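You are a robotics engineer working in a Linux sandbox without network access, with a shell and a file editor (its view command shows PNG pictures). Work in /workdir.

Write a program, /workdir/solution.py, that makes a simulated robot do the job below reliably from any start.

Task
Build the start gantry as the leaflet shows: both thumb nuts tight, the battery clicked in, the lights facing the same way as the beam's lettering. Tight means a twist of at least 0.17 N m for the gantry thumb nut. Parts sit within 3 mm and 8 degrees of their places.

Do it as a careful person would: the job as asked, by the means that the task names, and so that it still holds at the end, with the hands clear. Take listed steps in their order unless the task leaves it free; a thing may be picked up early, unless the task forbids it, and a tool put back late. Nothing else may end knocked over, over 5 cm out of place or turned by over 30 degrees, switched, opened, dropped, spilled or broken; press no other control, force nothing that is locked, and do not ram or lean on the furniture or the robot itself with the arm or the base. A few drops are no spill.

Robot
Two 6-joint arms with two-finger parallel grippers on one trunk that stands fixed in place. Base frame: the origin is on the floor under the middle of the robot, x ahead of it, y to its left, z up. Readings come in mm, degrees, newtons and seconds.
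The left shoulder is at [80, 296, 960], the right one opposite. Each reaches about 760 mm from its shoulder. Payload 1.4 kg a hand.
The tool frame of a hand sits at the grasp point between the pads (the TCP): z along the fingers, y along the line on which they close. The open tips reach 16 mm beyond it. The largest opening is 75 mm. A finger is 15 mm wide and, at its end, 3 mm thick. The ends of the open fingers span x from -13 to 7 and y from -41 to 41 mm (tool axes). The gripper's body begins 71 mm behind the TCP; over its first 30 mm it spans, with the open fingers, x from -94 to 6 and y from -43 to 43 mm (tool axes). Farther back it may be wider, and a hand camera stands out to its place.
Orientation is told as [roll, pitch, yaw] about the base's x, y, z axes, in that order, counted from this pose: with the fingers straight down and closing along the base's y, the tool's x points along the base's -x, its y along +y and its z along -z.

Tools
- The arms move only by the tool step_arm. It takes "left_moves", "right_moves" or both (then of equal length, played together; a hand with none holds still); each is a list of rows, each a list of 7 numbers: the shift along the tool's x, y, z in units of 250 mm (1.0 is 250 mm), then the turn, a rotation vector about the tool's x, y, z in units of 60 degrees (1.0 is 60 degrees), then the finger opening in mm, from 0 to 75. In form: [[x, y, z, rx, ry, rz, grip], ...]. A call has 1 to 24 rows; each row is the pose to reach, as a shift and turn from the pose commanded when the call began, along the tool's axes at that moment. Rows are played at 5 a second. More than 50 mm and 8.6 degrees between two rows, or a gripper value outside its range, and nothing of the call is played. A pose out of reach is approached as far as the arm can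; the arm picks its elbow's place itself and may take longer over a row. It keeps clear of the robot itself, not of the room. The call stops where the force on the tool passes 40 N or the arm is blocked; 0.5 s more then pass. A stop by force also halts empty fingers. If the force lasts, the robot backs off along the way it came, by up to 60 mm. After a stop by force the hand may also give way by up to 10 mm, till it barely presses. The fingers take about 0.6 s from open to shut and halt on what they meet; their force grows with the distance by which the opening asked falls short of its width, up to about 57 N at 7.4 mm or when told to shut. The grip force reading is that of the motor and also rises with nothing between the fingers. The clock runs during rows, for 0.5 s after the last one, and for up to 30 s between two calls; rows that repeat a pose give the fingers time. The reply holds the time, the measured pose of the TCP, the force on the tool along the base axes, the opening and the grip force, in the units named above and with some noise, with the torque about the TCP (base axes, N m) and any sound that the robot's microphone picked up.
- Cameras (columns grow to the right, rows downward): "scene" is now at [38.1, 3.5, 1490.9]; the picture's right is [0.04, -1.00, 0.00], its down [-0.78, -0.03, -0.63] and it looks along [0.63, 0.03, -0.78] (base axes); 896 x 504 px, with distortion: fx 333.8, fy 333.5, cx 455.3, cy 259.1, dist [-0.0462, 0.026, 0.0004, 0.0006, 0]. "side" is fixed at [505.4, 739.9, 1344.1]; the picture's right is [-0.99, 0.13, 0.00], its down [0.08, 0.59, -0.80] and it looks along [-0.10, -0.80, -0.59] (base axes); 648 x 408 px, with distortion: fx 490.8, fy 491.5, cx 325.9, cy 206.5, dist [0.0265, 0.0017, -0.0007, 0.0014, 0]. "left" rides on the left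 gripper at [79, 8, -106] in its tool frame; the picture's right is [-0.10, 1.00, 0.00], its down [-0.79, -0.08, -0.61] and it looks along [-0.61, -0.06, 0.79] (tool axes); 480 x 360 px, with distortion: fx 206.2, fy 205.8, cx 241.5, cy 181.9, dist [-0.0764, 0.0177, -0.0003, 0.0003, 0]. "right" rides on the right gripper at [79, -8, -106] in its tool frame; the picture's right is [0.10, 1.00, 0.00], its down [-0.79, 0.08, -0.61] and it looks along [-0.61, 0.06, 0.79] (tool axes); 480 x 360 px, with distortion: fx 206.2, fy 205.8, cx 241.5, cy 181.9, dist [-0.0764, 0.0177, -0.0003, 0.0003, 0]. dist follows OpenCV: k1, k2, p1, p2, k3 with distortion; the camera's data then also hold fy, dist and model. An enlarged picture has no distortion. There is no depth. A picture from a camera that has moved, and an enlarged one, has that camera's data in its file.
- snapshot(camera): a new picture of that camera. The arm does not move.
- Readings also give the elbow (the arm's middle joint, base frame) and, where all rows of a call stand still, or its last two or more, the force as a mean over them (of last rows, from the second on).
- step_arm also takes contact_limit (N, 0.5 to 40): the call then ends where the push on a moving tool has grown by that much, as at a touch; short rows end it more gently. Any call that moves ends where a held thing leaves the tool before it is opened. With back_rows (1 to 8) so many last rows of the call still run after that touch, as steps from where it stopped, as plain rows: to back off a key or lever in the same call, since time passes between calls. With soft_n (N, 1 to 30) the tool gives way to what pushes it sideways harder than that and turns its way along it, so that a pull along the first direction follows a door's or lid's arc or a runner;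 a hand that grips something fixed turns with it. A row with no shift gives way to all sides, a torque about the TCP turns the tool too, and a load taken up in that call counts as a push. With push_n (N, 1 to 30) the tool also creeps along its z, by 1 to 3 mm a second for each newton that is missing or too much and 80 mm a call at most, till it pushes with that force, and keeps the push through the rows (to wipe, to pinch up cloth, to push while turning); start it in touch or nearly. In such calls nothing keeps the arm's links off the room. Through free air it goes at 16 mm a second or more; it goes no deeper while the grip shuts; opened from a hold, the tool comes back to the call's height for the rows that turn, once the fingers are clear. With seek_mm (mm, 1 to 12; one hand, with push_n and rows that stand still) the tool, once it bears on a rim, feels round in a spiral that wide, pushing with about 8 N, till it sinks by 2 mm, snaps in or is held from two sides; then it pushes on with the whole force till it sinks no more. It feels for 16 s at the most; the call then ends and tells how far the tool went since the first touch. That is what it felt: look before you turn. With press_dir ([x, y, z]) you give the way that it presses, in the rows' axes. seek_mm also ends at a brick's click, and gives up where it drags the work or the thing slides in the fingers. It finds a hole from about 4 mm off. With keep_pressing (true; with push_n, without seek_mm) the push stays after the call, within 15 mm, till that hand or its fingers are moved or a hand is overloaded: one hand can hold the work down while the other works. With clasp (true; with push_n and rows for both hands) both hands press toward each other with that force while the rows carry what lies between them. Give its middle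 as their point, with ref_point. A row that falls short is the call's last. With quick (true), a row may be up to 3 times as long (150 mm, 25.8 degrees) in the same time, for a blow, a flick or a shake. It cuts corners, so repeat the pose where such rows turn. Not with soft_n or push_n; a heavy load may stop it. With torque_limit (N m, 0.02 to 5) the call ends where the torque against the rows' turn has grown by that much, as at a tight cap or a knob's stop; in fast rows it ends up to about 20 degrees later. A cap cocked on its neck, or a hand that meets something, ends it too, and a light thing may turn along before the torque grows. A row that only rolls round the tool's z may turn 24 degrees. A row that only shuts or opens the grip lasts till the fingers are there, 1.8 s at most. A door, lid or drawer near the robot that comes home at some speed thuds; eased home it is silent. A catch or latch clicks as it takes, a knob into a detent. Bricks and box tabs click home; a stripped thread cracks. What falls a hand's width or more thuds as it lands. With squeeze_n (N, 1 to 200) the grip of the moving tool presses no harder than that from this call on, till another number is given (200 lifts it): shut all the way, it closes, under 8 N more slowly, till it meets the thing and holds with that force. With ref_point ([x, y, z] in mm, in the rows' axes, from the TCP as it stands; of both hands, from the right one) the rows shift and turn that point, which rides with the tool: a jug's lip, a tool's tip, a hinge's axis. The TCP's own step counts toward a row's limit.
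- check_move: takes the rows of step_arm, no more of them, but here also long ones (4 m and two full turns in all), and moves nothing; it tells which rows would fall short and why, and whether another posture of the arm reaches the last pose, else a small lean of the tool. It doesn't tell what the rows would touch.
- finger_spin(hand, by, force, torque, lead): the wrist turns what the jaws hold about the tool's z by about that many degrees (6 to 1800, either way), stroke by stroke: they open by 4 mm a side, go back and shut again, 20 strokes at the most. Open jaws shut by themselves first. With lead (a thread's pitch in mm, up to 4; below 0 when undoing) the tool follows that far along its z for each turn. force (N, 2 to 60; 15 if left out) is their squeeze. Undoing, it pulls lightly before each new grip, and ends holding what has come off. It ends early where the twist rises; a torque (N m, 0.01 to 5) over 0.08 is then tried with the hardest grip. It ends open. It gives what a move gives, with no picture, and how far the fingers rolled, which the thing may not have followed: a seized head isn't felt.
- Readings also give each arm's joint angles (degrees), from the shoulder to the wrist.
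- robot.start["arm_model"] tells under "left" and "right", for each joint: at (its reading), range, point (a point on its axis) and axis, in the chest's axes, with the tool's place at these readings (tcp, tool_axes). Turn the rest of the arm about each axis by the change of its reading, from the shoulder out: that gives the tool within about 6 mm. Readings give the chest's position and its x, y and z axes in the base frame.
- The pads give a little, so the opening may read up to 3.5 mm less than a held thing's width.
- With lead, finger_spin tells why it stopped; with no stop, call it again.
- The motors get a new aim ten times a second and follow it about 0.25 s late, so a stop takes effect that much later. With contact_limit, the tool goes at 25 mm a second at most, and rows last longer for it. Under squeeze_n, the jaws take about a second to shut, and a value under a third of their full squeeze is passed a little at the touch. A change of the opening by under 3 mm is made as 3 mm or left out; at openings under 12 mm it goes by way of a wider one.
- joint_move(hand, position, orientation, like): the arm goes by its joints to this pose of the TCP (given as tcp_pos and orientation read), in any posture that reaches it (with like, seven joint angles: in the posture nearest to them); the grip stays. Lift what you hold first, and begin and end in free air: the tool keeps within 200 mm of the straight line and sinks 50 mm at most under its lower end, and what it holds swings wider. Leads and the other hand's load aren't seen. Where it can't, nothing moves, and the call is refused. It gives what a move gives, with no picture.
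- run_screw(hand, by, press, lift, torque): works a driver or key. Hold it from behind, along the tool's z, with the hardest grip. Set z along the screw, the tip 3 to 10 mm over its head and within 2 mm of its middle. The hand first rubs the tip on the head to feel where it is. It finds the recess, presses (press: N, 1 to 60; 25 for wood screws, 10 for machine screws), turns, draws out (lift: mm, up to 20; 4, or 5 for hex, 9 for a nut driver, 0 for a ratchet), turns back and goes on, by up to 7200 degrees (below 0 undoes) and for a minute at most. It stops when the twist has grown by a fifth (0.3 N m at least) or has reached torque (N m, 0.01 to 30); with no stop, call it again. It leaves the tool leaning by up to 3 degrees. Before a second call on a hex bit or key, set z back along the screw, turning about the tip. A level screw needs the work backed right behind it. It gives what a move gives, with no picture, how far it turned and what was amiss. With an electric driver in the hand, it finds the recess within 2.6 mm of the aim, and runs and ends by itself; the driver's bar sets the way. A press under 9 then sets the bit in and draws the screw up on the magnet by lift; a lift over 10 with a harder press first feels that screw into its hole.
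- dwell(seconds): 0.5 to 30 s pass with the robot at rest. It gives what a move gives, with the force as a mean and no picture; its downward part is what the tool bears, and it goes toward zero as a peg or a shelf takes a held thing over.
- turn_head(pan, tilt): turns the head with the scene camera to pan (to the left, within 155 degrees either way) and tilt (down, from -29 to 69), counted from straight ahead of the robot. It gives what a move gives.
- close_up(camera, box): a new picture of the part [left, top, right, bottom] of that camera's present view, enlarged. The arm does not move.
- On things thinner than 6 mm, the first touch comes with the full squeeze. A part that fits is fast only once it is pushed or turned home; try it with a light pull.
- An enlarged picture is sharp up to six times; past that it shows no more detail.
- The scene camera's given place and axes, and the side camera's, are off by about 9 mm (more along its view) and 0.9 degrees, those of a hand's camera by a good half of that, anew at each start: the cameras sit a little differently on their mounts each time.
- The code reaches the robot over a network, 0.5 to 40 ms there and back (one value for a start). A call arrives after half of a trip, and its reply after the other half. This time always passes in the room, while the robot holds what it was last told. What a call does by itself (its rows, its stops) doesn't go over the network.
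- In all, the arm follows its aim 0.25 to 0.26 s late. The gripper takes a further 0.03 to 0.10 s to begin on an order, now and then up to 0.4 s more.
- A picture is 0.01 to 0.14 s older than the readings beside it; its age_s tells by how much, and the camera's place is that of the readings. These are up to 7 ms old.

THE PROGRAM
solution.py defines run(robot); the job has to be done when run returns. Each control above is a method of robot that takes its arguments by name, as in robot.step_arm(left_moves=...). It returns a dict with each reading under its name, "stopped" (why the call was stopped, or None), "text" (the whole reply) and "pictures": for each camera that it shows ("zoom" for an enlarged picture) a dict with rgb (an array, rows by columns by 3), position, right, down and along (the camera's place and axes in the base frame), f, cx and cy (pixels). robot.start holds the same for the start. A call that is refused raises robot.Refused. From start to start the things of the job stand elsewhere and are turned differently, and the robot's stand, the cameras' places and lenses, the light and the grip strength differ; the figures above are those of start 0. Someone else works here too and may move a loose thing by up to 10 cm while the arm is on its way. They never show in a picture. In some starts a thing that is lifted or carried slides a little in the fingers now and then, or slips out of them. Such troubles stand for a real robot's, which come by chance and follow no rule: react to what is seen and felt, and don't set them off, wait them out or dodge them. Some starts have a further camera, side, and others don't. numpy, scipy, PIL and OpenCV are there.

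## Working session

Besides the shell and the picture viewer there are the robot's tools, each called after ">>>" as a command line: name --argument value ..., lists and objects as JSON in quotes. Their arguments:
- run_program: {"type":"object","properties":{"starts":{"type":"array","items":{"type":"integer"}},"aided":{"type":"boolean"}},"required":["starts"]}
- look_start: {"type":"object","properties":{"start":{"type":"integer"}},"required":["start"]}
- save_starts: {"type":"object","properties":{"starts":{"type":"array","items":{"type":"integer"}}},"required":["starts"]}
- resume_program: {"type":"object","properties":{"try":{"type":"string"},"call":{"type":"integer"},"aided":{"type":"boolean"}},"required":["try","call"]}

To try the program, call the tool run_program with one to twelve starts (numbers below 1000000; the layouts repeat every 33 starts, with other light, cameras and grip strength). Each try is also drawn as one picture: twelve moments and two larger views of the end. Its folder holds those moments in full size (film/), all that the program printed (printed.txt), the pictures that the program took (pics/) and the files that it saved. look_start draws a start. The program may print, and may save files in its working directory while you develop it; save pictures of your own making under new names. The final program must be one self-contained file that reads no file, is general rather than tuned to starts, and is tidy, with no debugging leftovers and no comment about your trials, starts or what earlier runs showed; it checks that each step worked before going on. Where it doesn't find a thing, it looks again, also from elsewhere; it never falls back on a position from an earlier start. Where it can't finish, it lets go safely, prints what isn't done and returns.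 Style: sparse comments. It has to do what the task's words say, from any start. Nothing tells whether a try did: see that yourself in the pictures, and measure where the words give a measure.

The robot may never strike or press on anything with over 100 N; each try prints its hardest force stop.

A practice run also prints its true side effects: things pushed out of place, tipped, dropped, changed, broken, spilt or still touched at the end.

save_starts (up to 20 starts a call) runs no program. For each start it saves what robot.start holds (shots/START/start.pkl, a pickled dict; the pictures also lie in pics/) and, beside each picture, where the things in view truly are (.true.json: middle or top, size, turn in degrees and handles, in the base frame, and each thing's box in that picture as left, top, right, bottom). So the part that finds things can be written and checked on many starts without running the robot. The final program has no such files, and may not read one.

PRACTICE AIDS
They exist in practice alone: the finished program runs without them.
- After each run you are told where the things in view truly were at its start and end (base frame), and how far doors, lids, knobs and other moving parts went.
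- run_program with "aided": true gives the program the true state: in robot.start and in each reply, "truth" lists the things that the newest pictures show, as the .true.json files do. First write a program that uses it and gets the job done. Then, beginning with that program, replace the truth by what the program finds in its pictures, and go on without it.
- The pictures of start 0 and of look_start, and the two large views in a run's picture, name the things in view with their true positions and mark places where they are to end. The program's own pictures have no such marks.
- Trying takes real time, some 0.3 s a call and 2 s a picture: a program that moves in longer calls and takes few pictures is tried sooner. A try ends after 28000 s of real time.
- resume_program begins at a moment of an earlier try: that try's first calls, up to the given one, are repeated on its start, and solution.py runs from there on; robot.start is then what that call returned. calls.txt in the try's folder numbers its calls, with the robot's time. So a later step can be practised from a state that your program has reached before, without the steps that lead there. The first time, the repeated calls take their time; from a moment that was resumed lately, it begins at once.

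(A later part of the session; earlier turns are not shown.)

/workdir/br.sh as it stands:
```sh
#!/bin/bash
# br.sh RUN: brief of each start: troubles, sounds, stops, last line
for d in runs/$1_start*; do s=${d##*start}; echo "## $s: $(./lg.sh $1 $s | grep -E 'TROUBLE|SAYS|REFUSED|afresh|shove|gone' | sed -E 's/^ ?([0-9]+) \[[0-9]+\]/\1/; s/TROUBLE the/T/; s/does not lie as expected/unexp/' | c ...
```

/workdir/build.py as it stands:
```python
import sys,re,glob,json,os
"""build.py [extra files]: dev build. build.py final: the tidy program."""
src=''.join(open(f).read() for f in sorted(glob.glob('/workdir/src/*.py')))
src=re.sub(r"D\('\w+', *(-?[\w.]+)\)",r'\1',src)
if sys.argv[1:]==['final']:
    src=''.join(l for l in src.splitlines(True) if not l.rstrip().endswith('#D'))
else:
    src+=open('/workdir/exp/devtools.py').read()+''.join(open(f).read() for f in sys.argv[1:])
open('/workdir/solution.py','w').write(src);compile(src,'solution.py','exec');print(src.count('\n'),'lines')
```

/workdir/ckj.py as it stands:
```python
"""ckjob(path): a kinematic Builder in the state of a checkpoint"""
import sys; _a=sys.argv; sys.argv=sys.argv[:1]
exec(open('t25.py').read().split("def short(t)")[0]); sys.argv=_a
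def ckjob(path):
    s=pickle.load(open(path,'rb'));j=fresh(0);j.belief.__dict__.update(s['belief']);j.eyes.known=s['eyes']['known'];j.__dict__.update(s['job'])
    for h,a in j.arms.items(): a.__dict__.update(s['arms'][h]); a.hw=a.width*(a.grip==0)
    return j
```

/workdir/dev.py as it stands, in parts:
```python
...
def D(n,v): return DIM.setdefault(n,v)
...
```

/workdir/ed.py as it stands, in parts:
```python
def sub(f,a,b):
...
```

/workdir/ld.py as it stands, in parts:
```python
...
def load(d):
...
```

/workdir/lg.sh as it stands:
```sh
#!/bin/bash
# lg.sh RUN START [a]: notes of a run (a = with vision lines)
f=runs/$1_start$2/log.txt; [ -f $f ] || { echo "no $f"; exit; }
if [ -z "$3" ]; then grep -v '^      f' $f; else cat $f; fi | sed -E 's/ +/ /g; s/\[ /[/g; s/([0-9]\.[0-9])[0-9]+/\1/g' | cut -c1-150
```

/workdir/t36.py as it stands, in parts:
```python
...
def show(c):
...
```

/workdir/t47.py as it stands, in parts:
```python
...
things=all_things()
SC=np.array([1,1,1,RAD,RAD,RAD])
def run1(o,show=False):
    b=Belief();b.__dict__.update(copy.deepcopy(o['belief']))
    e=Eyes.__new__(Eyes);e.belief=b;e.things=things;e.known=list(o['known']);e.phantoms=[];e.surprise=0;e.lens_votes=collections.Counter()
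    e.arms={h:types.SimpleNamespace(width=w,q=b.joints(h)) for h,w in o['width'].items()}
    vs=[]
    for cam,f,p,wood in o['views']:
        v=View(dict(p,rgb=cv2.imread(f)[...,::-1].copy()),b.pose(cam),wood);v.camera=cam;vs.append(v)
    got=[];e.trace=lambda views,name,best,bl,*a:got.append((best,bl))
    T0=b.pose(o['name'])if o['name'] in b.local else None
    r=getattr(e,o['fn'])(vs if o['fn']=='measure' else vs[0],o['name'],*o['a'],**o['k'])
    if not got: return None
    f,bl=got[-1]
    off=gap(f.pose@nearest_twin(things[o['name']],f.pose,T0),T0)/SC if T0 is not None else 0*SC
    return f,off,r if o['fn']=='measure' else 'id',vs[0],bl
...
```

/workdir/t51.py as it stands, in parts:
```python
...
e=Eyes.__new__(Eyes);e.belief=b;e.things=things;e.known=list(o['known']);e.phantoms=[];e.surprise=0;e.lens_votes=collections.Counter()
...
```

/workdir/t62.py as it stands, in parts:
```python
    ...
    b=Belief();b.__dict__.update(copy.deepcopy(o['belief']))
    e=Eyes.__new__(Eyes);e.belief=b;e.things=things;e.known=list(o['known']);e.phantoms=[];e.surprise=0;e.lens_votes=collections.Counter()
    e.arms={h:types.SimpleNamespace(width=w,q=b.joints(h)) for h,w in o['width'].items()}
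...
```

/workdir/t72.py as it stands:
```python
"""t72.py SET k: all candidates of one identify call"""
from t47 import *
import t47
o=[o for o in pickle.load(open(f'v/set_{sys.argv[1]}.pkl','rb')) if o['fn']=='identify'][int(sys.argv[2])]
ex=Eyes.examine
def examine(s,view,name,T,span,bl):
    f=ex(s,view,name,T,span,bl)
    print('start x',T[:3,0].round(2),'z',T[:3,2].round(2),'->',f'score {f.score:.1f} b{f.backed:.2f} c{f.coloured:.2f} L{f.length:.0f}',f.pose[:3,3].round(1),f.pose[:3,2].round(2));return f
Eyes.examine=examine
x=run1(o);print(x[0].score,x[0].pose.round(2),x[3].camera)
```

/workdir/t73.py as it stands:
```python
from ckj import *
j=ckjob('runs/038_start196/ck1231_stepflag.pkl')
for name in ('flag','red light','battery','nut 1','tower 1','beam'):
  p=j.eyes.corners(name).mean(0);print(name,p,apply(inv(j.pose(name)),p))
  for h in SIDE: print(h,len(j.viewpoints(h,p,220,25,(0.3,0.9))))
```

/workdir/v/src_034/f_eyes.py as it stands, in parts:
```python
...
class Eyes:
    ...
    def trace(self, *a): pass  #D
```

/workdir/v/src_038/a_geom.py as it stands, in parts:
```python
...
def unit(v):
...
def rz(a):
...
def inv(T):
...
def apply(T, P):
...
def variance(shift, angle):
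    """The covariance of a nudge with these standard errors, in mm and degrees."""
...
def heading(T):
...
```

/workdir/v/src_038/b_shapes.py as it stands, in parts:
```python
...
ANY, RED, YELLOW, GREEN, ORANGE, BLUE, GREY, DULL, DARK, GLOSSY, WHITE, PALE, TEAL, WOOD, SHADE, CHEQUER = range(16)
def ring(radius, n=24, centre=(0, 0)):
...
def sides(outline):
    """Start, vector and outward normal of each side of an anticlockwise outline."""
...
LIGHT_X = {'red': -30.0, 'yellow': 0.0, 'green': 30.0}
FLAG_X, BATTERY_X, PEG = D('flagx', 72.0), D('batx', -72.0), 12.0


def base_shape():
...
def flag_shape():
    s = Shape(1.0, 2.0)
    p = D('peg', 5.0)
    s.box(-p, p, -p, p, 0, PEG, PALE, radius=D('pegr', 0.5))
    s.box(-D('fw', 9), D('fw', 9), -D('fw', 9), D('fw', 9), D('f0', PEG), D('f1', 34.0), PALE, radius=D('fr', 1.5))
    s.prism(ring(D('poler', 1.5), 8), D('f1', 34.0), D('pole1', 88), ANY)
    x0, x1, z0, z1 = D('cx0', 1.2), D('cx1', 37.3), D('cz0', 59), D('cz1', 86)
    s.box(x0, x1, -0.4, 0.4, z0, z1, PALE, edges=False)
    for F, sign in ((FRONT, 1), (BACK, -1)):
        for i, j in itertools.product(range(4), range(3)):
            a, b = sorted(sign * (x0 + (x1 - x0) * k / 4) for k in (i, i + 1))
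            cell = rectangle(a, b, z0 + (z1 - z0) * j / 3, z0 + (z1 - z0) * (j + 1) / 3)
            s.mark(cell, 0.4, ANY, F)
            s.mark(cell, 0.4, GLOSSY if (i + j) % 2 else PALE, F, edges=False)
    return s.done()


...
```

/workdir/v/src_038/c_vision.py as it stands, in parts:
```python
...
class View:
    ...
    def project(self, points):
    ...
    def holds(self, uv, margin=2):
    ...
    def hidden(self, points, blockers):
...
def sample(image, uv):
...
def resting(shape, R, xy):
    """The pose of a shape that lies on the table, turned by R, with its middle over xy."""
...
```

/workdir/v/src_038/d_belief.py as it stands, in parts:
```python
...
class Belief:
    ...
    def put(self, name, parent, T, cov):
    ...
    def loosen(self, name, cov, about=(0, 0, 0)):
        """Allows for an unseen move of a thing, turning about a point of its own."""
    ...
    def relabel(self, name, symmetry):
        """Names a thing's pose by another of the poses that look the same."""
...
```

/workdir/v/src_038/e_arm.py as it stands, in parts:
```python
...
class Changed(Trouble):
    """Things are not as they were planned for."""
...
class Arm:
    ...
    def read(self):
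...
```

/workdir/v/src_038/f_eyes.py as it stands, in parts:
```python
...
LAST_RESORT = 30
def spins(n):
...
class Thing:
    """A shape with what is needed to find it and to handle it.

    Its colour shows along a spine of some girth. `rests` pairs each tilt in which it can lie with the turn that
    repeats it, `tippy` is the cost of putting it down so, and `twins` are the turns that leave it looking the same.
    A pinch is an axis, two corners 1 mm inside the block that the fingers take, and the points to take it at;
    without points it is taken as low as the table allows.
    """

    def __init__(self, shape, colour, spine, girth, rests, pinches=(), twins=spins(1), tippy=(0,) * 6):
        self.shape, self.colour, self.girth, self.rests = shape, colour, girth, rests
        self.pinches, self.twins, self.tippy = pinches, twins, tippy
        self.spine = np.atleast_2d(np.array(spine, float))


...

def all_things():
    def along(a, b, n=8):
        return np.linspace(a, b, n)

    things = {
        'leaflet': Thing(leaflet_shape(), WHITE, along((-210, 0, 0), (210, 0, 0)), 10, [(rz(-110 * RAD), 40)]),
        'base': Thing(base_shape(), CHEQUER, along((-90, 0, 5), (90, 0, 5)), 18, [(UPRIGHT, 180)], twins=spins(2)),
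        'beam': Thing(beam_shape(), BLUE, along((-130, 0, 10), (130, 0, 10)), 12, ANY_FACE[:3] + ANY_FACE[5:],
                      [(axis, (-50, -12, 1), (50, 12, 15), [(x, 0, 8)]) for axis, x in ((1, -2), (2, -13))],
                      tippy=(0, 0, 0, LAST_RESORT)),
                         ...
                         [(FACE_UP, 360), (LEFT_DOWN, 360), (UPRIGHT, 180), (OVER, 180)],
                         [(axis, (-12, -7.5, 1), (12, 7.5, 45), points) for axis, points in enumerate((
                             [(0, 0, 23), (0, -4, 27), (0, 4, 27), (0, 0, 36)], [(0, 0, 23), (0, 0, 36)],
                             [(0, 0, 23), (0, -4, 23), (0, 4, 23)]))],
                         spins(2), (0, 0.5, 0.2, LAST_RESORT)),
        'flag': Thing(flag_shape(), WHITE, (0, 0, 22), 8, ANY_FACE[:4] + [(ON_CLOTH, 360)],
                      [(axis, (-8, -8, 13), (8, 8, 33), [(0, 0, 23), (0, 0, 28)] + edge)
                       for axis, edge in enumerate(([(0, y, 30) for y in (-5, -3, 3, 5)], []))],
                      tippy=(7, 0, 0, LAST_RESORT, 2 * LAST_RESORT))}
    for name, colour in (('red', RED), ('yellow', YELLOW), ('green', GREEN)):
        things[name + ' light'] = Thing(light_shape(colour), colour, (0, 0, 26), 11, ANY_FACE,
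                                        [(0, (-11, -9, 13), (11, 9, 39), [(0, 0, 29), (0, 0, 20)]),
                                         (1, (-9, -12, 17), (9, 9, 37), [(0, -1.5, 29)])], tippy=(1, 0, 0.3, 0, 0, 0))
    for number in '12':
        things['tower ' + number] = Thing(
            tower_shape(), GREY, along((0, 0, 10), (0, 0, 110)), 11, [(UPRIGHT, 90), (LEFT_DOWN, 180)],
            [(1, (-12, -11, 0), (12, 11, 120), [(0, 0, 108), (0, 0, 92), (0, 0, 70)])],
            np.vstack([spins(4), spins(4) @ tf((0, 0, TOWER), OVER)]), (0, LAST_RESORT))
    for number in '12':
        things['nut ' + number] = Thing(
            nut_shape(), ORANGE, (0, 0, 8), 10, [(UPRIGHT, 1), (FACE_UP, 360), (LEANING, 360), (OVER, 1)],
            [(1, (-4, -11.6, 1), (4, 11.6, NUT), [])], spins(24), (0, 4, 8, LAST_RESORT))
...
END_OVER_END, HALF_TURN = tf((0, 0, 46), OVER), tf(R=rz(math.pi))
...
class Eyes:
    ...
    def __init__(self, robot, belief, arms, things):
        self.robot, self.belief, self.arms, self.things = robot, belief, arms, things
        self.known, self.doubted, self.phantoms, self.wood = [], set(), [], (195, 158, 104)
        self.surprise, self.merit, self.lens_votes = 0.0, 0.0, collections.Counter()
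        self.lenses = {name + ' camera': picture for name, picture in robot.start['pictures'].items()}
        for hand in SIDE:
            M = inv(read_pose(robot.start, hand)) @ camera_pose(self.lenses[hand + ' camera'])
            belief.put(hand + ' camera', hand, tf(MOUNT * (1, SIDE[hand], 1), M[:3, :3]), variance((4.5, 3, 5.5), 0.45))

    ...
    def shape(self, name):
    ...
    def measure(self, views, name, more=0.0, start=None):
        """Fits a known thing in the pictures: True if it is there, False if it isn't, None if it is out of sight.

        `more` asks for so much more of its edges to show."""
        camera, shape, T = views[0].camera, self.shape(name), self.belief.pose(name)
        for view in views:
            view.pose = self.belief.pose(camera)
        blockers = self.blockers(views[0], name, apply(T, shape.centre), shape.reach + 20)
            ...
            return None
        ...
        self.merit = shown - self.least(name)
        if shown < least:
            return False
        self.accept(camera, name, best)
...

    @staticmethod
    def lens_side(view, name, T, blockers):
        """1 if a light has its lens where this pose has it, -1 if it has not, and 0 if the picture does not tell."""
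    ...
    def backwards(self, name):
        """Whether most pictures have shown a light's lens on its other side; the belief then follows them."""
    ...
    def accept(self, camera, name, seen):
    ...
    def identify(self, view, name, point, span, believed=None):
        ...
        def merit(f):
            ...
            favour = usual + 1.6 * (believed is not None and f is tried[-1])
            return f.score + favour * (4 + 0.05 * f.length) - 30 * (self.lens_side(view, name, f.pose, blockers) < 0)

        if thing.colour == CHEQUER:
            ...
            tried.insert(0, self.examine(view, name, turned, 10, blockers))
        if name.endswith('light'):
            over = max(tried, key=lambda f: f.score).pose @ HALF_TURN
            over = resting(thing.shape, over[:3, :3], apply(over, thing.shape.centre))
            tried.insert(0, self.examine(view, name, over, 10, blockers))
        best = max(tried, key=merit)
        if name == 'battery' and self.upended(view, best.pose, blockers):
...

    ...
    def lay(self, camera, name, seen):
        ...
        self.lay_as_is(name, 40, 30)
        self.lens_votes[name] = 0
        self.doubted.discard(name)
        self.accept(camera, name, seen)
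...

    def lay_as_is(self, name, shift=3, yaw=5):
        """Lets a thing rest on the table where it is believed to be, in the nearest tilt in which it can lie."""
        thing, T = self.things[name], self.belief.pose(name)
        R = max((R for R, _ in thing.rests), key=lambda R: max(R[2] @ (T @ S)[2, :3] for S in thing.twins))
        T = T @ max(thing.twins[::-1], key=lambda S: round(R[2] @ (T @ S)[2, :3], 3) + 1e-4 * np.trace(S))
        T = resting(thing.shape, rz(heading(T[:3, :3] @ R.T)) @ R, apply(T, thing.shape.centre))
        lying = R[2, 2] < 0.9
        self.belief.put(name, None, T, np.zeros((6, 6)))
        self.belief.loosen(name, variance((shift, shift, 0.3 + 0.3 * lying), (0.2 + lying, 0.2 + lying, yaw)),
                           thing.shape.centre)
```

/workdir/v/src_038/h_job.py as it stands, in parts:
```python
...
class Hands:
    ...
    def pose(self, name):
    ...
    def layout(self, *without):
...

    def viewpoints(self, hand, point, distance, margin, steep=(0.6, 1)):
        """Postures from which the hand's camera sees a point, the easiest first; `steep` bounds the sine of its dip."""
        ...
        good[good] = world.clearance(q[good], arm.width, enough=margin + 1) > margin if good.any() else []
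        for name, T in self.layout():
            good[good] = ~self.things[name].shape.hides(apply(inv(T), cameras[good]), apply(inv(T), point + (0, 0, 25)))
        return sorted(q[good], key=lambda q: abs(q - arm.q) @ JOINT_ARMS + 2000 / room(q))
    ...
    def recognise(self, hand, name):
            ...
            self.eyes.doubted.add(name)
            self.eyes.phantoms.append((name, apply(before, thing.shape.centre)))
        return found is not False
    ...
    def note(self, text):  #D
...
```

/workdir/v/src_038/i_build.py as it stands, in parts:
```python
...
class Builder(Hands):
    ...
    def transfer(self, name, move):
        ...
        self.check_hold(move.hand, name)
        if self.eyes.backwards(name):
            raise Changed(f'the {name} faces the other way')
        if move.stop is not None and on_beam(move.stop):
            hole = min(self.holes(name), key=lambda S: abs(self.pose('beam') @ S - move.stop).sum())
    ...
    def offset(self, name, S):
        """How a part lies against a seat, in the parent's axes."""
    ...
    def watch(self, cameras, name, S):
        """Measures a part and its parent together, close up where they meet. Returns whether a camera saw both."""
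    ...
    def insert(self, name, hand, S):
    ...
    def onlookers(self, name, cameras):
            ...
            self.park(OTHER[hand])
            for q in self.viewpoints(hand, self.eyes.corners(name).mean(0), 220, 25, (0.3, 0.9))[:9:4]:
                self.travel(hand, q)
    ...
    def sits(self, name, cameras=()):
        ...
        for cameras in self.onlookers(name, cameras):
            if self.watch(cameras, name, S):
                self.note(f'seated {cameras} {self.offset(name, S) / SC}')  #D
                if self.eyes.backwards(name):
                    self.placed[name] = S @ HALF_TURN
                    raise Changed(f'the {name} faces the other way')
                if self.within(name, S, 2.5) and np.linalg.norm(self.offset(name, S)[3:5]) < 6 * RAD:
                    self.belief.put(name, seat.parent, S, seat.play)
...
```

```bash
cd /workdir && export OMP_NUM_THREADS=1 && cat > p1.py <<'EOF'
from ed import *
F='src/f_eyes.py'
sub('src/b_shapes.py','''    x0, x1, z0, z1 = D('cx0', 1.2), D('cx1', 37.3), D('cz0', 59), D('cz1', 86)
''','''    x0, x1, z0, z1 = CLOTH
''')
sub('src/b_shapes.py','''FLAG_X, BATTERY_X, PEG = D('flagx', 72.0), D('batx', -72.0), 12.0
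''','''FLAG_X, BATTERY_X, PEG = D('flagx', 72.0), D('batx', -72.0), 12.0
CLOTH = (1.2, 37.3, 59, 86)
''')
sub(F,'''    repeats it, `tippy` is the cost of putting it down so, and `twins` are the turns that leave it looking the same.
    A pinch is an axis, two corners 1 mm inside the block that the fingers take, and the points to take it at;
    without points it is taken as low as the table allows.
    """

    def __init__(self, shape, colour, spine, girth, rests, pinches=(), twins=spins(1), tippy=(0,) * 6):
        self.shape, self.colour, self.girth, self.rests = shape, colour, girth, rests
        self.pinches, self.twins, self.tippy = pinches, twins, tippy
''','''    repeats it, `tippy` is the cost of putting it down so, `twins` are the turns that leave it looking the same,
    and `guises` those that do so from some sides. A pinch is an axis, two corners 1 mm inside the block that the
    fingers take, and the points to take it at; without points it is taken as low as the table allows.
    """

    def __init__(self, shape, colour, spine, girth, rests, pinches=(), twins=spins(1), tippy=(0,) * 6, guises=spins(1)):
        self.shape, self.colour, self.girth, self.rests = shape, colour, girth, rests
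        self.pinches, self.twins, self.tippy, self.guises = pinches, twins, tippy, guises
''')
sub(F,'''def all_things():
''','''def settled(thing, T):
    """The pose on the table that is nearest to this one."""
    R = max((R for R, _ in thing.rests), key=lambda R: max(R[2] @ (T @ S)[2, :3] for S in thing.twins))
    T = T @ max(thing.twins[::-1], key=lambda S: round(R[2] @ (T @ S)[2, :3], 3) + 1e-4 * np.trace(S))
    return resting(thing.shape, rz(heading(T[:3, :3] @ R.T)) @ R, apply(T, thing.shape.centre))


def all_things():
''')
sub(F,'''tippy=(7, 0, 0, LAST_RESORT, 2 * LAST_RESORT))}''','''tippy=(7, 0, 0, LAST_RESORT, 2 * LAST_RESORT), guises=spins(4))}''')
sub(F,'''(1, (-9, -12, 17), (9, 9, 37), [(0, -1.5, 29)])], tippy=(1, 0, 0.3, 0, 0, 0))''','''(1, (-9, -12, 17), (9, 9, 37), [(0, -1.5, 29)])],
                                        tippy=(1, 0, 0.3, 0, 0, 0), guises=spins(2))''')
sub(F,'''        self.surprise, self.merit, self.lens_votes = 0.0, 0.0, collections.Counter()
''','''        self.surprise, self.merit = 0.0, 0.0
        self.votes = {name: np.zeros(len(thing.guises)) for name, thing in things.items()}
''')
s=open(F).read()
a=s.index('        if shown < least:\n');b=s.index('    @staticmethod\n    def least')
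s=s[:a]+'''        if name == 'flag' or (name.endswith('light') and shown >= least):
            T = best.pose if shown >= least else T
            self.votes[name] += [self.facing(views[0], name, T @ S, blockers) for S in self.things[name].guises]
        if shown < least:
            return False
        self.accept(camera, name, best)
        return True

    @staticmethod
    def facing(view, name, T, blockers):
        """1 if a light's lens or the flag's cloth is where this pose has it, -1 if not, 0 if that does not show."""
        side = unit(apply(inv(T), view.pose[:3, 3]) - (0, 0, 26.6))[1]
        if name == 'flag':
            xs, zs = np.linspace(*CLOTH[:2], 9)[1::2], np.linspace(*CLOTH[2:], 7)[1::2]
            points = [(x, 0, zs[j]) for dark in (0, 1) for i, x in enumerate(xs) for j in range((i + dark) % 2, 3, 2)]
        else:
            points = [(x, 12 * np.sign(side), z) for radius in (9.3, 5) for x, z in ring(radius, 24, (0, 26.6))]
        P = apply(T, points)
        uv = view.project(P)[0]
        seen = (view.holds(uv) & ~view.hidden(P, blockers)).reshape(2, -1).all(0)
        if abs(side) < 0.3 or seen.sum() < (4 if name == 'flag' else 6):
            return 0
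        first, second = sample(view.image, uv[None])[0].max(1).reshape(2, -1)[:, seen]
        if name == 'flag':
            return 1 if first.min() > 1.25 * second.max() else -1
        ratio = np.median(first / second)
        return np.sign(side) * (int(ratio > 0.75) - int(ratio < 0.45))

    def misturned(self, name):
        """The turn by which most pictures have shown a thing otherwise than believed; the belief then follows them."""
        k = self.votes[name].argmax()
        if k == 0 or self.votes[name][k] <= 0:
            return None
        self.votes[name] = np.roll(self.votes[name], -k)
        self.belief.relabel(name, self.things[name].guises[k])
        return self.things[name].guises[k]

'''+s[b:]
open(F,'w').write(s)
sub(F,'''            return f.score + favour * (4 + 0.05 * f.length) - 30 * (self.lens_side(view, name, f.pose, blockers) < 0)
''','''            backwards = name.endswith('light') and self.facing(view, name, f.pose, blockers) < 0
            return f.score + favour * (4 + 0.05 * f.length) - 30 * backwards
''')
sub(F,'''        if name.endswith('light'):
            over = max(tried, key=lambda f: f.score).pose @ HALF_TURN
            over = resting(thing.shape, over[:3, :3], apply(over, thing.shape.centre))
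            tried.insert(0, self.examine(view, name, over, 10, blockers))
''','''        for T in max(tried, key=lambda f: f.score).pose @ thing.guises[1:]:
            tried.insert(0, self.examine(view, name, settled(thing, T), 10, blockers))
''')
sub(F,'''        self.lens_votes[name] = 0
''','''        self.votes[name] *= 0
''')
sub(F,'''        thing, T = self.things[name], self.belief.pose(name)
        R = max((R for R, _ in thing.rests), key=lambda R: max(R[2] @ (T @ S)[2, :3] for S in thing.twins))
        T = T @ max(thing.twins[::-1], key=lambda S: round(R[2] @ (T @ S)[2, :3], 3) + 1e-4 * np.trace(S))
        T = resting(thing.shape, rz(heading(T[:3, :3] @ R.T)) @ R, apply(T, thing.shape.centre))
        lying = R[2, 2] < 0.9
        self.belief.put(name, None, T, np.zeros((6, 6)))
        self.belief.loosen(name, variance((shift, shift, 0.3 + 0.3 * lying), (0.2 + lying, 0.2 + lying, yaw)),
                           thing.shape.centre)''','''        T = settled(self.things[name], self.belief.pose(name))
        lying = T[2, 2] < 0.9
        self.belief.put(name, None, T, np.zeros((6, 6)))
        self.belief.loosen(name, variance((shift, shift, 0.3 + 0.3 * lying), (0.2 + lying, 0.2 + lying, yaw)),
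                           self.shape(name).centre)''')
H='src/h_job.py'
sub(H,'''    def viewpoints(self, hand, point, distance, margin, steep=(0.6, 1)):''','''    def viewpoints(self, hand, point, distance, margin, steep=(0.6, 1), subject=None):''')
sub(H,'''        for name, T in self.layout():
            good[good] = ~self''','''        for name, T in self.layout(subject):
            good[good] = ~self''')
sub(H,'apply(before, thing.shape.centre)))','apply(before, thing.spine.mean(0))))')
I='src/i_build.py'
sub(I,'''        if self.eyes.backwards(name):
            raise Changed(f'the {name} faces the other way')
        if move''','''        if self.eyes.misturned(name) is not None:
            raise Changed(f'the {name} faces another way')
        if move''')
sub(I,'220, 25, (0.3, 0.9))[:9:4]','220, 25, (0.3, 0.9), name)[:9:4]')
sub(I,'''            if self.watch(cameras, name, S):
                self.note(f'seated {cameras} {self.offset(name, S) / SC}')  #D
                if self.eyes.backwards(name):
                    self.placed[name] = S @ HALF_TURN
                    raise Changed(f'the {name} faces the other way')
''','''            seen, wrong = self.watch(cameras, name, S), self.eyes.misturned(name)
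            if wrong is not None:
                self.placed[name] = S @ wrong
                raise Changed(f'the {name} faces another way')
            if seen:
                self.note(f'seated {cameras} {self.offset(name, S) / SC} {self.eyes.votes[name]}')  #D
''')
for t in ('t47.py','t51.py','t62.py'): sub(t,'e.lens_votes=collections.Counter()','e.votes={n:np.zeros(len(t.guises)) for n,t in things.items()}')
sub('t47.py','def run1(o,show=False):\n','def run1(o,show=False):\n    global e\n')
EOF
python3 p1.py && python3 build.py exp/e11.py && python3 t72.py 038_start196_flag1156 0 | tail -8; python3 t72.py 038_start196_flag0 0 | tail -8
cat > t74.py <<'EOF'
"""t74.py GLOB: votes of dumped flag measures"""
import t47,glob
from t47 import *
for f in sorted(glob.glob(sys.argv[1])):
    out=[]
    for o in pickle.load(open(f,'rb'))[:30]:
        if o['name']!='flag' or o['fn']!='measure': continue
        x=run1(o)
        if x: out.append(f"{x[3].camera[0]}{'' if x[2] else '!'}"+''.join('-0+'[int(v)+1] for v in t47.e.votes['flag']))
    if out: print(f[6:-4],' '.join(out),flush=True)
EOF
python3 t74.py 'v/set_038_start196*'; ls v/set_* | wc -l; ls v/set_* | head -80 | tr '\n' ' '
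```

```text
start x [ 0.8 -0.6  0. ] z [0. 0. 1.] -> score 10.6 b0.43 c0.46 L151 [ 321.1 -256.1  739.9] [ 0. -0.  1.]
start x [0.77 0.64 0.  ] z [-0.64  0.77  0.  ] -> score -110.4 b0.37 c-0.23 L618 [ 341.9 -279.1  748.7] [-0.64  0.77  0.02]
start x [-0.31  0.37 -0.88] z [-0.56  0.68  0.48] -> score 24.3 b0.49 c0.62 L159 [ 342.3 -279.2  744.3] [-0.59  0.64  0.49]
start x [-0.77 -0.64  0.  ] z [-0.64  0.77  0.  ] -> score 261.3 b0.84 c0.42 L621 [ 341.9 -279.5  748.3] [-0.64  0.77  0.  ]
261.3051881899165 [[  -0.77    0.01   -0.64  341.93]
 [  -0.64    0.      0.77 -279.47]
 [   0.01    1.      0.    748.29]
 [   0.      0.      0.      1.  ]] scene camera
59
v/set_026_start33_battery.pkl v/set_026_start36_battery.pkl v/set_026_start39_battery.pkl v/set_026_start45_battery.pkl v/set_030_start37_lf.pkl v/set_031_start49_lf.pkl v/set_031_start59_lf.pkl v/set_031_start65_lf.pkl v/set_031_start66_lf.pkl v/set_031_start67_battery.pkl v/set_031_start67_lf.pkl v/set_031_start68_lf.pkl v/set_031_start73_lf.pkl v/set_031_start75_battery.pkl v/set_031_start75_lf.pkl v/set_031_start82_battery.pkl v/set_031_start82_lf.pkl v/set_031_start92_lf.pkl v/set_031_start98_lf.pkl v/set_033_start90_battery.pkl v/set_033_start90_lf.pkl v/set_036_start110_0.pkl v/set_036_start110_lf.pkl v/set_036_start111_0.pkl v/set_036_start111_lf.pkl v/set_036_start114_0.pkl v/set_036_start114_lf.pkl v/set_036_start117_0.pkl v/set_036_start117_lf.pkl v/set_036_start120_0.pkl v/set_036_start120_lf.pkl v/set_037_start111_0.pkl v/set_037_start111_tower150.pkl v/set_037_start117_0.pkl v/set_037_start117_tower83.pkl v/set_037_start132_0.pkl v/set_037_start132_tower143.pkl v/set_037_start135_0.pkl v/set_037_start135_tower173.pkl v/set_037_start138_0.pkl v/set_037_start138_flag53.pkl v/set_037_start138_tower201.pkl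 v/set_037_start143_0.pkl v/set_037_start143_tower116.pkl v/set_037_start144_0.pkl v/set_037_start144_tower166.pkl v/set_037_start147_0.pkl v/set_037_start147_tower176.pkl v/set_037_start150_0.pkl v/set_037_start150_tower55.pkl v/set_037_start153_0.pkl v/set_037_start153_tower121.pkl v/set_037_start156_0.pkl v/set_037_start156_tower143.pkl v/set_037_start163_0.pkl v/set_037_start163_tower86.pkl v/set_038_start196_flag0.pkl v/set_038_start196_flag1156.pkl v/set_038_start196_flag1231.pkl Traceback (most recent call last):
  File "/workdir/p1.py", line 136, in <module>
    for t in ('t47.py','t51.py','t62.py'): sub(t,'e.lens_votes=collections.Counter()','e.votes={n:np.zeros(len(t.guises)) for n,t in things.items()}')
                                           ~~~^^^^^^^^^^^^^^^^^^^^^^^^^^^^^^^^^^^^^^^^^^^^^^^^^^^^^^^^^^^^^^^^^^^^^^^^^^^^^^^^^^^^^^^^^^^^^^^^^^^^^^^^
  File "/workdir/ed.py", line 3, in sub
    s=open(f).read(); assert s.count(a)==1,(f,s.count(a),a); open(f,'w').write(s.replace(a,b))
      ~~~~^^^
FileNotFoundError: [Errno 2] No such file or directory: '/workdir/src/t47.py'
Traceback (most recent call last):
  File "/workdir/t74.py", line 8, in <module>
    x=run1(o)
  File "/workdir/t47.py", line 15, in run1
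    r=getattr(e,o['fn'])(vs if o['fn']=='measure' else vs[0],o['name'],*o['a'],**o['k'])
  File "/workdir/src/f_eyes.py", line 184, in measure
    self.votes[name] += [self.facing(views[0], name, T @ S, blockers) for S in self.things[name].guises]
    ^^^^^^^^^^
AttributeError: 'Eyes' object has no attribute 'votes'
```

```bash
cd /workdir && export OMP_NUM_THREADS=1 && sed -i 's/e.lens_votes=collections.Counter()/e.votes={n:np.zeros(len(t.guises)) for n,t in things.items()}/' t47.py t51.py t62.py && sed -i 's/^def run1(o,show=False):/def run1(o,show=False):\n    global e/' t47.py && cat > t75.py <<'EOF'
"""t75.py GLOB: cloth cell brightness per side"""
import t47,glob
from t47 import *
xs, zs = np.linspace(*CLOTH[:2], 9)[1::2], np.linspace(*CLOTH[2:], 7)[1::2]
for f in sorted(glob.glob(sys.argv[1])):
    n=0
    for o in pickle.load(open(f,'rb')):
        if o['name']!='flag' : continue
        x=run1(o)
        if not x or x[0].backed<.65 or x[0].length<400: continue
        v,T=x[3],x[0].pose
        side = unit(apply(inv(T), v.pose[:3, 3]) - (0, 0, 26.6))[1]
        P=apply(T,[(a,0,z) for z in zs for a in xs])
        print(f[6:-4],v.camera[:5],f'{side:+.2f}',sample(v.image,v.project(P)[0][None])[0].max(1).astype(int).reshape(3,4).tolist(),flush=True)
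        n+=1
        if n==2: break
EOF
python3 t75.py 'v/set_03[678]*[gf]*.pkl' | head -50
```

```text
036_start110_lf right -0.95 [[136, 38, 136, 41], [40, 136, 42, 131], [131, 41, 50, 42]]
036_start110_lf right -0.94 [[136, 38, 136, 41], [40, 136, 42, 131], [131, 41, 50, 42]]
036_start111_lf right +0.92 [[40, 138, 39, 132], [138, 40, 129, 39], [42, 133, 39, 122]]
036_start111_lf right +0.92 [[40, 138, 39, 132], [138, 40, 129, 39], [42, 133, 39, 122]]
036_start114_lf scene -0.51 [[162, 32, 166, 33], [32, 164, 31, 165], [164, 33, 166, 35]]
036_start117_lf right +0.94 [[41, 148, 40, 149], [144, 40, 148, 40], [42, 145, 42, 57]]
036_start117_lf right +0.94 [[41, 148, 40, 148], [144, 41, 148, 40], [42, 145, 42, 57]]
036_start120_lf right +0.12 [[64, 122, 132, 138], [94, 72, 136, 208], [90, 82, 116, 184]]
036_start120_lf scene -0.51 [[153, 31, 155, 31], [32, 154, 32, 156], [154, 33, 155, 34]]
037_start138_flag53 scene -0.89 [[251, 50, 249, 51], [52, 249, 51, 250], [250, 50, 250, 52]]
037_start138_flag53 right -0.85 [[265, 109, 273, 100], [126, 268, 129, 273], [255, 171, 273, 142]]
038_start196_flag0 scene +0.88 [[47, 259, 51, 257], [258, 50, 260, 51], [49, 258, 51, 257]]
038_start196_flag1156 right +0.99 [[108, 254, 65, 234], [239, 83, 243, 53], [106, 222, 61, 217]]
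```

```bash
cd /workdir && export OMP_NUM_THREADS=1 && cat > p1.py <<'EOF'
from ed import *
sub('b_shapes.py','GLOSSY if (i + j) % 2 else PALE','GLOSSY if (i + j + (sign < 0)) % 2 else PALE')
sub('f_eyes.py','''            points = [(x, 0, zs[j]) for dark in (0, 1) for i, x in enumerate(xs) for j in range((i + dark) % 2, 3, 2)]
''','''            points = [(x, 0, z) for dark in (0, 1) for i, x in enumerate(xs) for z in zs[(i + dark + (side > 0)) % 2::2]]
''')
EOF
python3 p1.py && python3 build.py exp/e11.py && python3 t72.py 038_start196_flag1156 0 ; python3 t72.py 038_start196_flag0 0 | head -3;  python3 t74.py 'v/set_038_start196*';  timeout 450 python3 t74.py 'v/set_03[0-7]*[gf]*.pkl'
```

```text
3126 lines
start x [-0.76 -0.65  0.  ] z [-0.65  0.76  0.  ] -> score 284.0 b0.78 c0.81 L642 [ 361.9 -287.9  749. ] [-0.64  0.77  0.  ]
start x [ 0. -0.  1.] z [-0.62  0.78  0.  ] -> score 79.9 b0.71 c0.83 L182 [ 362.2 -287.7  748.9] [-0.66  0.75 -0.  ]
start x [0.28 0.96 0.  ] z [-0.96  0.28  0.  ] -> score -159.1 b0.20 c0.30 L649 [ 368.1 -278.2  749.3] [-0.96  0.27  0.  ]
start x [-0.32  0.36 -0.88] z [-0.59  0.65  0.48] -> score 40.5 b0.55 c0.74 L202 [ 361.  -286.9  745.8] [-0.56  0.69  0.45]
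start x [ 0.38 -0.29 -0.88] z [ 0.7  -0.52  0.48] -> score -22.3 b0.22 c0.48 L161 [ 331.5 -257.7  744.5] [ 0.69 -0.54  0.48]
start x [0.93 0.38 0.  ] z [ 0.38 -0.93  0.  ] -> score -24.2 b0.18 c0.44 L141 [ 343.6 -258.5  749.1] [ 0.4  -0.92 -0.  ]
start x [-0.  0.  1.] z [ 0.46 -0.89  0.  ] -> score -22.1 b0.22 c0.43 L148 [ 343.6 -258.5  748.9] [ 0.42 -0.91 -0.  ]
start x [ 0.14 -0.46 -0.88] z [ 0.25 -0.84  0.48] -> score -25.1 b0.20 c0.41 L148 [ 344.  -259.8  744.2] [ 0.31 -0.82  0.48]
start x [0. 0. 1.] z [-0.64  0.77  0.  ] -> score 79.2 b0.71 c0.83 L181 [ 362.2 -287.7  748.8] [-0.66  0.75 -0.  ]
start x [ 0. -0.  1.] z [-0.64  0.77  0.  ] -> score 79.9 b0.71 c0.83 L182 [ 362.2 -287.7  748.9] [-0.66  0.75 -0.  ]
start x [0.77 0.64 0.  ] z [-0.64  0.77  0.  ] -> score -114.6 b0.35 c-0.12 L644 [ 361.9 -287.9  749.2] [-0.64  0.76  0.01]
start x [-0.31  0.37 -0.88] z [-0.56  0.68  0.48] -> score 40.4 b0.54 c0.74 L202 [ 361.  -286.9  745.8] [-0.56  0.69  0.45]
283.9954321001618 [[  -0.77   -0.     -0.64  361.87]
 [  -0.64   -0.      0.77 -287.92]
 [  -0.      1.      0.    749.02]
 [   0.      0.      0.      1.  ]] right camera
start x [-0.76 -0.65  0.  ] z [-0.65  0.76  0.  ] -> score 321.2 b0.84 c0.90 L621 [ 341.9 -279.5  748.3] [-0.64  0.77  0.  ]
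start x [ 0. -0.  1.] z [-0.72  0.7   0.  ] -> score 90.9 b0.78 c0.68 L182 [ 341.7 -279.3  748.7] [-0.64  0.77  0.  ]
start x [-0.67  0.74  0.  ] z [0. 0. 1.] -> score 22.9 b0.46 c0.68 L129 [ 321.3 -255.9  740. ] [-0.01 -0.01  1.  ]
038_start196_flag1156 r0-0+ r000+ r0000 r0000 r0000 r0000 l0000 r0000 l0000 r0000 l0000 r0000 l0000 r0000 l0000 r0000 l!-000
038_start196_flag1231 s!-0-0 r!-0-0 r!-0-0 r!-0-0
```

```bash
cd /workdir && export OMP_NUM_THREADS=1 && sed -i "s/for o in pickle.load(open(f,'rb'))\[:30\]:/for o in [o for o in pickle.load(open(f,'rb')) if o['name']=='flag'][:30]:/" t74.py && (timeout 550 python3 t74.py 'v/set_03[0-3]*[gf]*.pkl' > v/a.txt & timeout 550 python3 t74.py 'v/set_03[67]*[gf]*.pkl' > v/b.txt; wait; cat v/a.txt v/b.txt); python3 t73.py | head -3
```

```text
030_start37_lf r0-0- r0000 r0000 r0000 r0000 r0000 l0000 r0000 l0000 r0000 l0000 r0000 l0000 r0000 l0000 r0000 l0000 r0000 l0000 l0000 l0000 l0000 l0000 l0000 r0000 r0000 l0000 r0000 r0000
031_start49_lf r0-0- r0000 r0000 r0000 r0000 r0000 l00-0 r0000 l00-0 l00-0 s00-0 r0000 l!00-0 l!00-0 r0000 l00-0 r0000 l00-0 s+0-0
031_start59_lf r-0-0 r0000 r0000 r0000 r0000 r0000 l0-00 r0000 l0-00 r0000 l0-00 r0000 l0-00 r0000 l0-00 r0000 l0-00 r0000 l0-00 r0000 l0-00 r0000 r!0000 l0-00 r0000 l0-00 r0000 l0-00 r0000
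031_start65_lf r0-0- r0000 r0000 r0000 r0000 r0000 r0000 r0000 l+000 r0000 l+000 r0000 l+000 r0000 r0000 l+000 r0000 l+--- s+0-0
031_start66_lf r0-0- r0000 r0000 r0000 r0000 r0000 l+000 r0000 r0000 l+000 r0000 r0000 l+000 r0000 l+000 r0000 r0000 l+000 r0000 l+--- s+0-0
031_start67_lf r0-0- r0000 r0000 r0000 r0000 r0000 l0000 r0000 l0000 r0000 l0000 r0000 l0000 r0000 l0-0- s+0-0
031_start68_lf r0-0- r0000 r0000 r0000 r0000 r0000 s0000 r0000 s0000 r0000 s0000 r0000 r0000 r0000 s0000 s+0-0
031_start73_lf r+0-0 r+0-0
031_start75_lf r0-0- r0-00 r0000 r0000 r0000 r0000 l+000 r0000 l-000 r0000 l+000 r0000 l+000 r0000 l+--- s+0-0
031_start82_lf r0-0- r0000 r0000 r0000 r0000 r0000 l00-0 r0000 l00-0 r0000 l!00-0 l!00-0 r0000 l00-0 r0-0- l00-0 s+0-0
031_start92_lf r+0-0 r0000 r0000 r0000 r0000 r0000 l0-00 r0000 l0-00 r0000 l0-00 r0000 r0000 l0-00 r0000 l0-00 r0000 l0-0- l0000 l0000 l0000 l0000 l0000 r0000 l0000 r0000 l0000 r0000 l0000
031_start98_lf r0-0- r0000 r0000 r0000 r0000 r0000 s0000 r0000 s0000 r0000 s0000 r0000 r0000 r0000 s0000 s+0-0
036_start110_lf r-0-0 r0000 r0000 r0000 r0000 r0000 r0000 r0000 r0000 r0000 r00-0 s+0-0
036_start111_lf r+0-0 r0000 r0000 r+0-0 r0000 r!0000 r!0000
036_start114_lf r000- r000- r0000 r0000 r0000 r0000 l0000 r0000 l0000 r0000 l!0000 r0000 l0000 r0000 l00-0 s+0-0
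036_start117_lf r+0-0 r0000 r0000 r+0-0 r0000 r0000 r0-0- r0000 r0000 r0000 r0000 r0000 l0000 r0000 l0000 r0000 l0000 r0000 l0000 r0000 l0000 r0000 l00-- l0000 l0000 l0000 l0000
036_start120_lf r0-0- r0000 r0000 r0000 r0000 r0000 l0000 r0000 l0000 r0000 l0000 r0000 l0000 r0-00 l00-0 s+0-0
flag [415.02 -28.14 911.7 ] [ 4.81  0.   40.62]
left 0
right 0
```

```bash
cd /workdir && cat exp/e14.py; cat exp/e11.py; sed -n '1228,1234p' runs/038_start196/calls.txt
```

```text
CK, FIRST, UPTO = '/workdir/runs/033_start90/ck1139_over.pkl', 'battery', 'battery'
def run(robot):
    r, j = resumed(robot, CK); j.shoved.clear()
    try:
        names = list(j.seats)
        for name in names[names.index(FIRST):names.index(UPTO) + 1]: j.persist(j.step, name)
        for hand in SIDE: j.park(hand)
    except Trouble as e: print('GAVE UP', e)
    except Exception: print(traceback.format_exc()[-900:])
    r.save()

_run, _Builder = run, Builder
class TimeUp(BaseException): pass
_add = Log.add
def _capped(s, n, k, r):
    _add(s, n, k, r)
    if s.t > 2700: raise TimeUp
Log.add = _capped
def run(robot):
    r = Log(robot); t0 = time.process_time()
    try: _run(r)
    except TimeUp: print('TIME CAP')
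    except Exception: print(traceback.format_exc()[-600:])
    r.save(); print('t', round(r.t), 'cpu', round(time.process_time() - t0))
1228 1414.2 s close_up
1229 1414.2 s close_up
1230 1414.5 s close_up
1231 1414.6 s close_up
1232 1414.9 s close_up
1233 1414.9 s close_up
1234 1415.4 s close_up
```

```bash
cd /workdir && sed -i "1s/.*/CK, FIRST, UPTO = '\/workdir\/runs\/038_start196\/ck1231_stepflag.pkl', 'flag', 'flag'/" exp/e14.py && python3 build.py exp/e14.py
```

```text
3122 lines
```

>>> resume_program --try "038_start196" --call 1231

```text
start 196: the program ran to its end; ended at 1476 s after 72 calls; force stops 0; side effects: none; picture: runs/039_start196/film.png
truly, at the start (base frame, mm): gantry base middle [461.0, 50.0, 820.0], turned -76.0 degrees; gantry beam middle [266.0, 170.0, 751.0], turned -99.0 degrees; truss tower middle [596.0, 299.0, 800.0], turned -107.0 degrees; truss tower middle [543.0, 421.0, 800.0], turned -49.0 degrees; red start light middle [463.0, -259.0, 760.0], turned -52.0 degrees; yellow start light middle [311.0, -99.0, 760.0], turned -14.0 degrees; green start light middle [417.0, -382.0, 751.0], turned 155.0 degrees; chequered flag middle [314.0, -259.0, 749.0], turned -141.0 degrees; gantry thumb nut middle [354.0, 183.0, 746.0], turned 93.0 degrees; gantry thumb nut middle [432.0, 319.0, 746.0], turned -43.0 degrees; block battery middle [586.0, 363.0, 749.0], turned 139.0 degrees; start gantry leaflet middle [628.0, 37.0, 883.0], turned -88.0 degrees
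truly, at the end (base frame, mm): gantry base middle [414.0, 51.0, 820.0], turned -95.0 degrees; gantry beam middle [414.0, 51.0, 878.0], turned -95.0 degrees; truss tower middle [425.0, 175.0, 807.0], turned -95.0 degrees; truss tower middle [403.0, -74.0, 807.0], turned -94.0 degrees; red start light middle [415.0, 81.0, 891.0], turned -95.0 degrees; yellow start light middle [413.0, 51.0, 891.0], turned -97.0 degrees; green start light middle [410.0, 21.0, 891.0], turned -95.0 degrees; chequered flag middle [406.0, -35.0, 915.0], turned -95.0 degrees; gantry thumb nut middle [403.0, -74.0, 889.0], turned 42.0 degrees; gantry thumb nut middle [425.0, 175.0, 889.0], turned -85.0 degrees; block battery middle [421.0, 123.0, 906.0], turned 86.0 degrees
truly, parts that move: pedal bin lid turns from 0 (shut) to 94 (open) degrees: -0 at the start, -0 to -0 on the way, -0 at the end
Trying again: the flag faces another way.
```

```bash
cd /workdir && cp -r src v/src_039 && ./br.sh 038 2>&1 | cut -c1-220 | head -70; python3 t71.py 038
```

```text
## 165: 172 == shove battery left 6.3 tilt 55 by [-46.5 80.5 0. ] 3|430 SAYS stopped in row 3 (left hand): the torque grew by the amount a|651 SAYS stopped in row 13 (left hand): the torque grew by the amount |967 SAYS s
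## 168: 381 T nut 1 is no longer there|552 T nut 1 did not go in|834 SAYS stopped in row 11 (left hand): the torque grew by the amount |1141 SAYS stopped in row 24 (right hand): the torque grew by the amoun|1318 SAYS ['h
## 169: 423 SAYS stopped in row 3 (left hand): the torque grew by the amount a|655 SAYS stopped in row 10 (left hand): the torque grew by the amount |974 SAYS stopped in row 15 (right hand): the torque grew by the amount
## 170: 591 SAYS stopped in row 18 (left hand): the torque grew by the amount |682 SAYS stopped in row 3 (right hand): the torque grew by the amount |913 SAYS stopped in row 24 (right hand): the torque grew by the amount
## 171: 437 SAYS stopped in row 3 (left hand): the torque grew by the amount a|663 SAYS stopped in row 11 (left hand): the torque grew by the amount |774 SAYS stopped in row 4 (right hand): the torque grew by the amount 
## 176: 146 SAYS stopped in row 7 (right hand): the held thing left the tool; |158 TROUBLE stopped in row 7 (right hand): the held thing left the too|398 T nut 1 is no longer there|471 SAYS stopped in row 3 (left hand): 
## 177: 176 SAYS stopped in row 6 (right hand): the held thing left the tool; |187 TROUBLE stopped in row 6 (right hand): the held thing left the too|256 SAYS stopped in row 6 (right hand): the held thing left the tool; 
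## 180: 664 SAYS stopped in row 14 (left hand): the torque grew by the amount |975 SAYS stopped in row 13 (right hand): the torque grew by the amount|1129 SAYS ['heard: snap']|
## 183: 380 SAYS stopped in row 3 (left hand): the torque grew by the amount a|614 SAYS stopped in row 13 (left hand): the torque grew by the amount |658 TROUBLE a move fell short|730 SAYS stopped in row 3 (right hand): 
## 186: 389 SAYS stopped in row 3 (left hand): the torque grew by the amount a|612 SAYS stopped in row 21 (left hand): the torque grew by the amount |931 SAYS stopped in row 24 (right hand): the torque grew by the amount
## 189: 139 SAYS stopped in row 11 (right hand): the held thing left the tool;|150 TROUBLE stopped in row 11 (right hand): the held thing left the to|207 == shove beam left 4.5 tilt 45 by [-80.5 46.5 0. ] 3|404 == shove 
## 196: 243 ['nut 1'] seem gone in scene camera|360 SAYS stopped in row 3 (left hand): the torque grew by the amount a|609 SAYS stopped in row 20 (left hand): the torque grew by the amount |933 SAYS stopped in row 13 (ri
('base', False) 1644 below 23 b [0.63 0.74 0.83 0.86] c [0.   0.21 0.76 0.81]
('base', True) 18 below 0 b [0.85 0.86 0.87 0.88] c [0.84 0.86 0.87 0.88]
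('battery', False) 345 below 2 b [0.5  0.64 0.76 0.81] c [0.08 0.3  0.57 0.69]
('battery', True) 12 below 0 b [0.71 0.73 0.8  0.83] c [0.38 0.39 0.46 0.56]
('beam', False) 1057 below 27 b [0.51 0.59 0.72 0.78] c [-0.45  0.25  0.71  0.85]
('beam', True) 130 below 0 b [0.74 0.75 0.77 0.79] c [0.39 0.73 0.82 0.86]
('flag', False) 255 below 22 b [0.18 0.21 0.74 0.78] c [-0.29 -0.26  0.32  0.53]
('flag', True) 22 below 1 b [0.5  0.73 0.81 0.88] c [0.27 0.34 0.59 0.68]
('left', False) 36 below 0 b [0.72 0.73 0.77 0.8 ] c [0.26 0.32 0.45 0.56]
('light', False) 726 below 2 b [0.64 0.68 0.74 0.77] c [0.17 0.44 0.63 0.76]
('light', True) 54 below 0 b [0.63 0.67 0.72 0.76] c [0.15 0.23 0.6  0.74]
('nut', False) 796 below 2 b [0.61 0.74 0.81 0.83] c [0.2  0.36 0.61 0.76]
('nut', True) 6 below 0 b [0.8  0.8  0.81 0.82] c [0.76 0.77 0.81 0.85]
('right', False) 36 below 0 b [0.69 0.72 0.76 0.78] c [0.2  0.29 0.35 0.42]
('table', True) 12 below 3 b [0.4  0.45 0.54 0.56] c [0.39 0.41 0.45 0.5 ]
('tower', False) 580 below 0 b [0.67 0.69 0.73 0.77] c [-0.14 -0.05  0.3   0.53]
```

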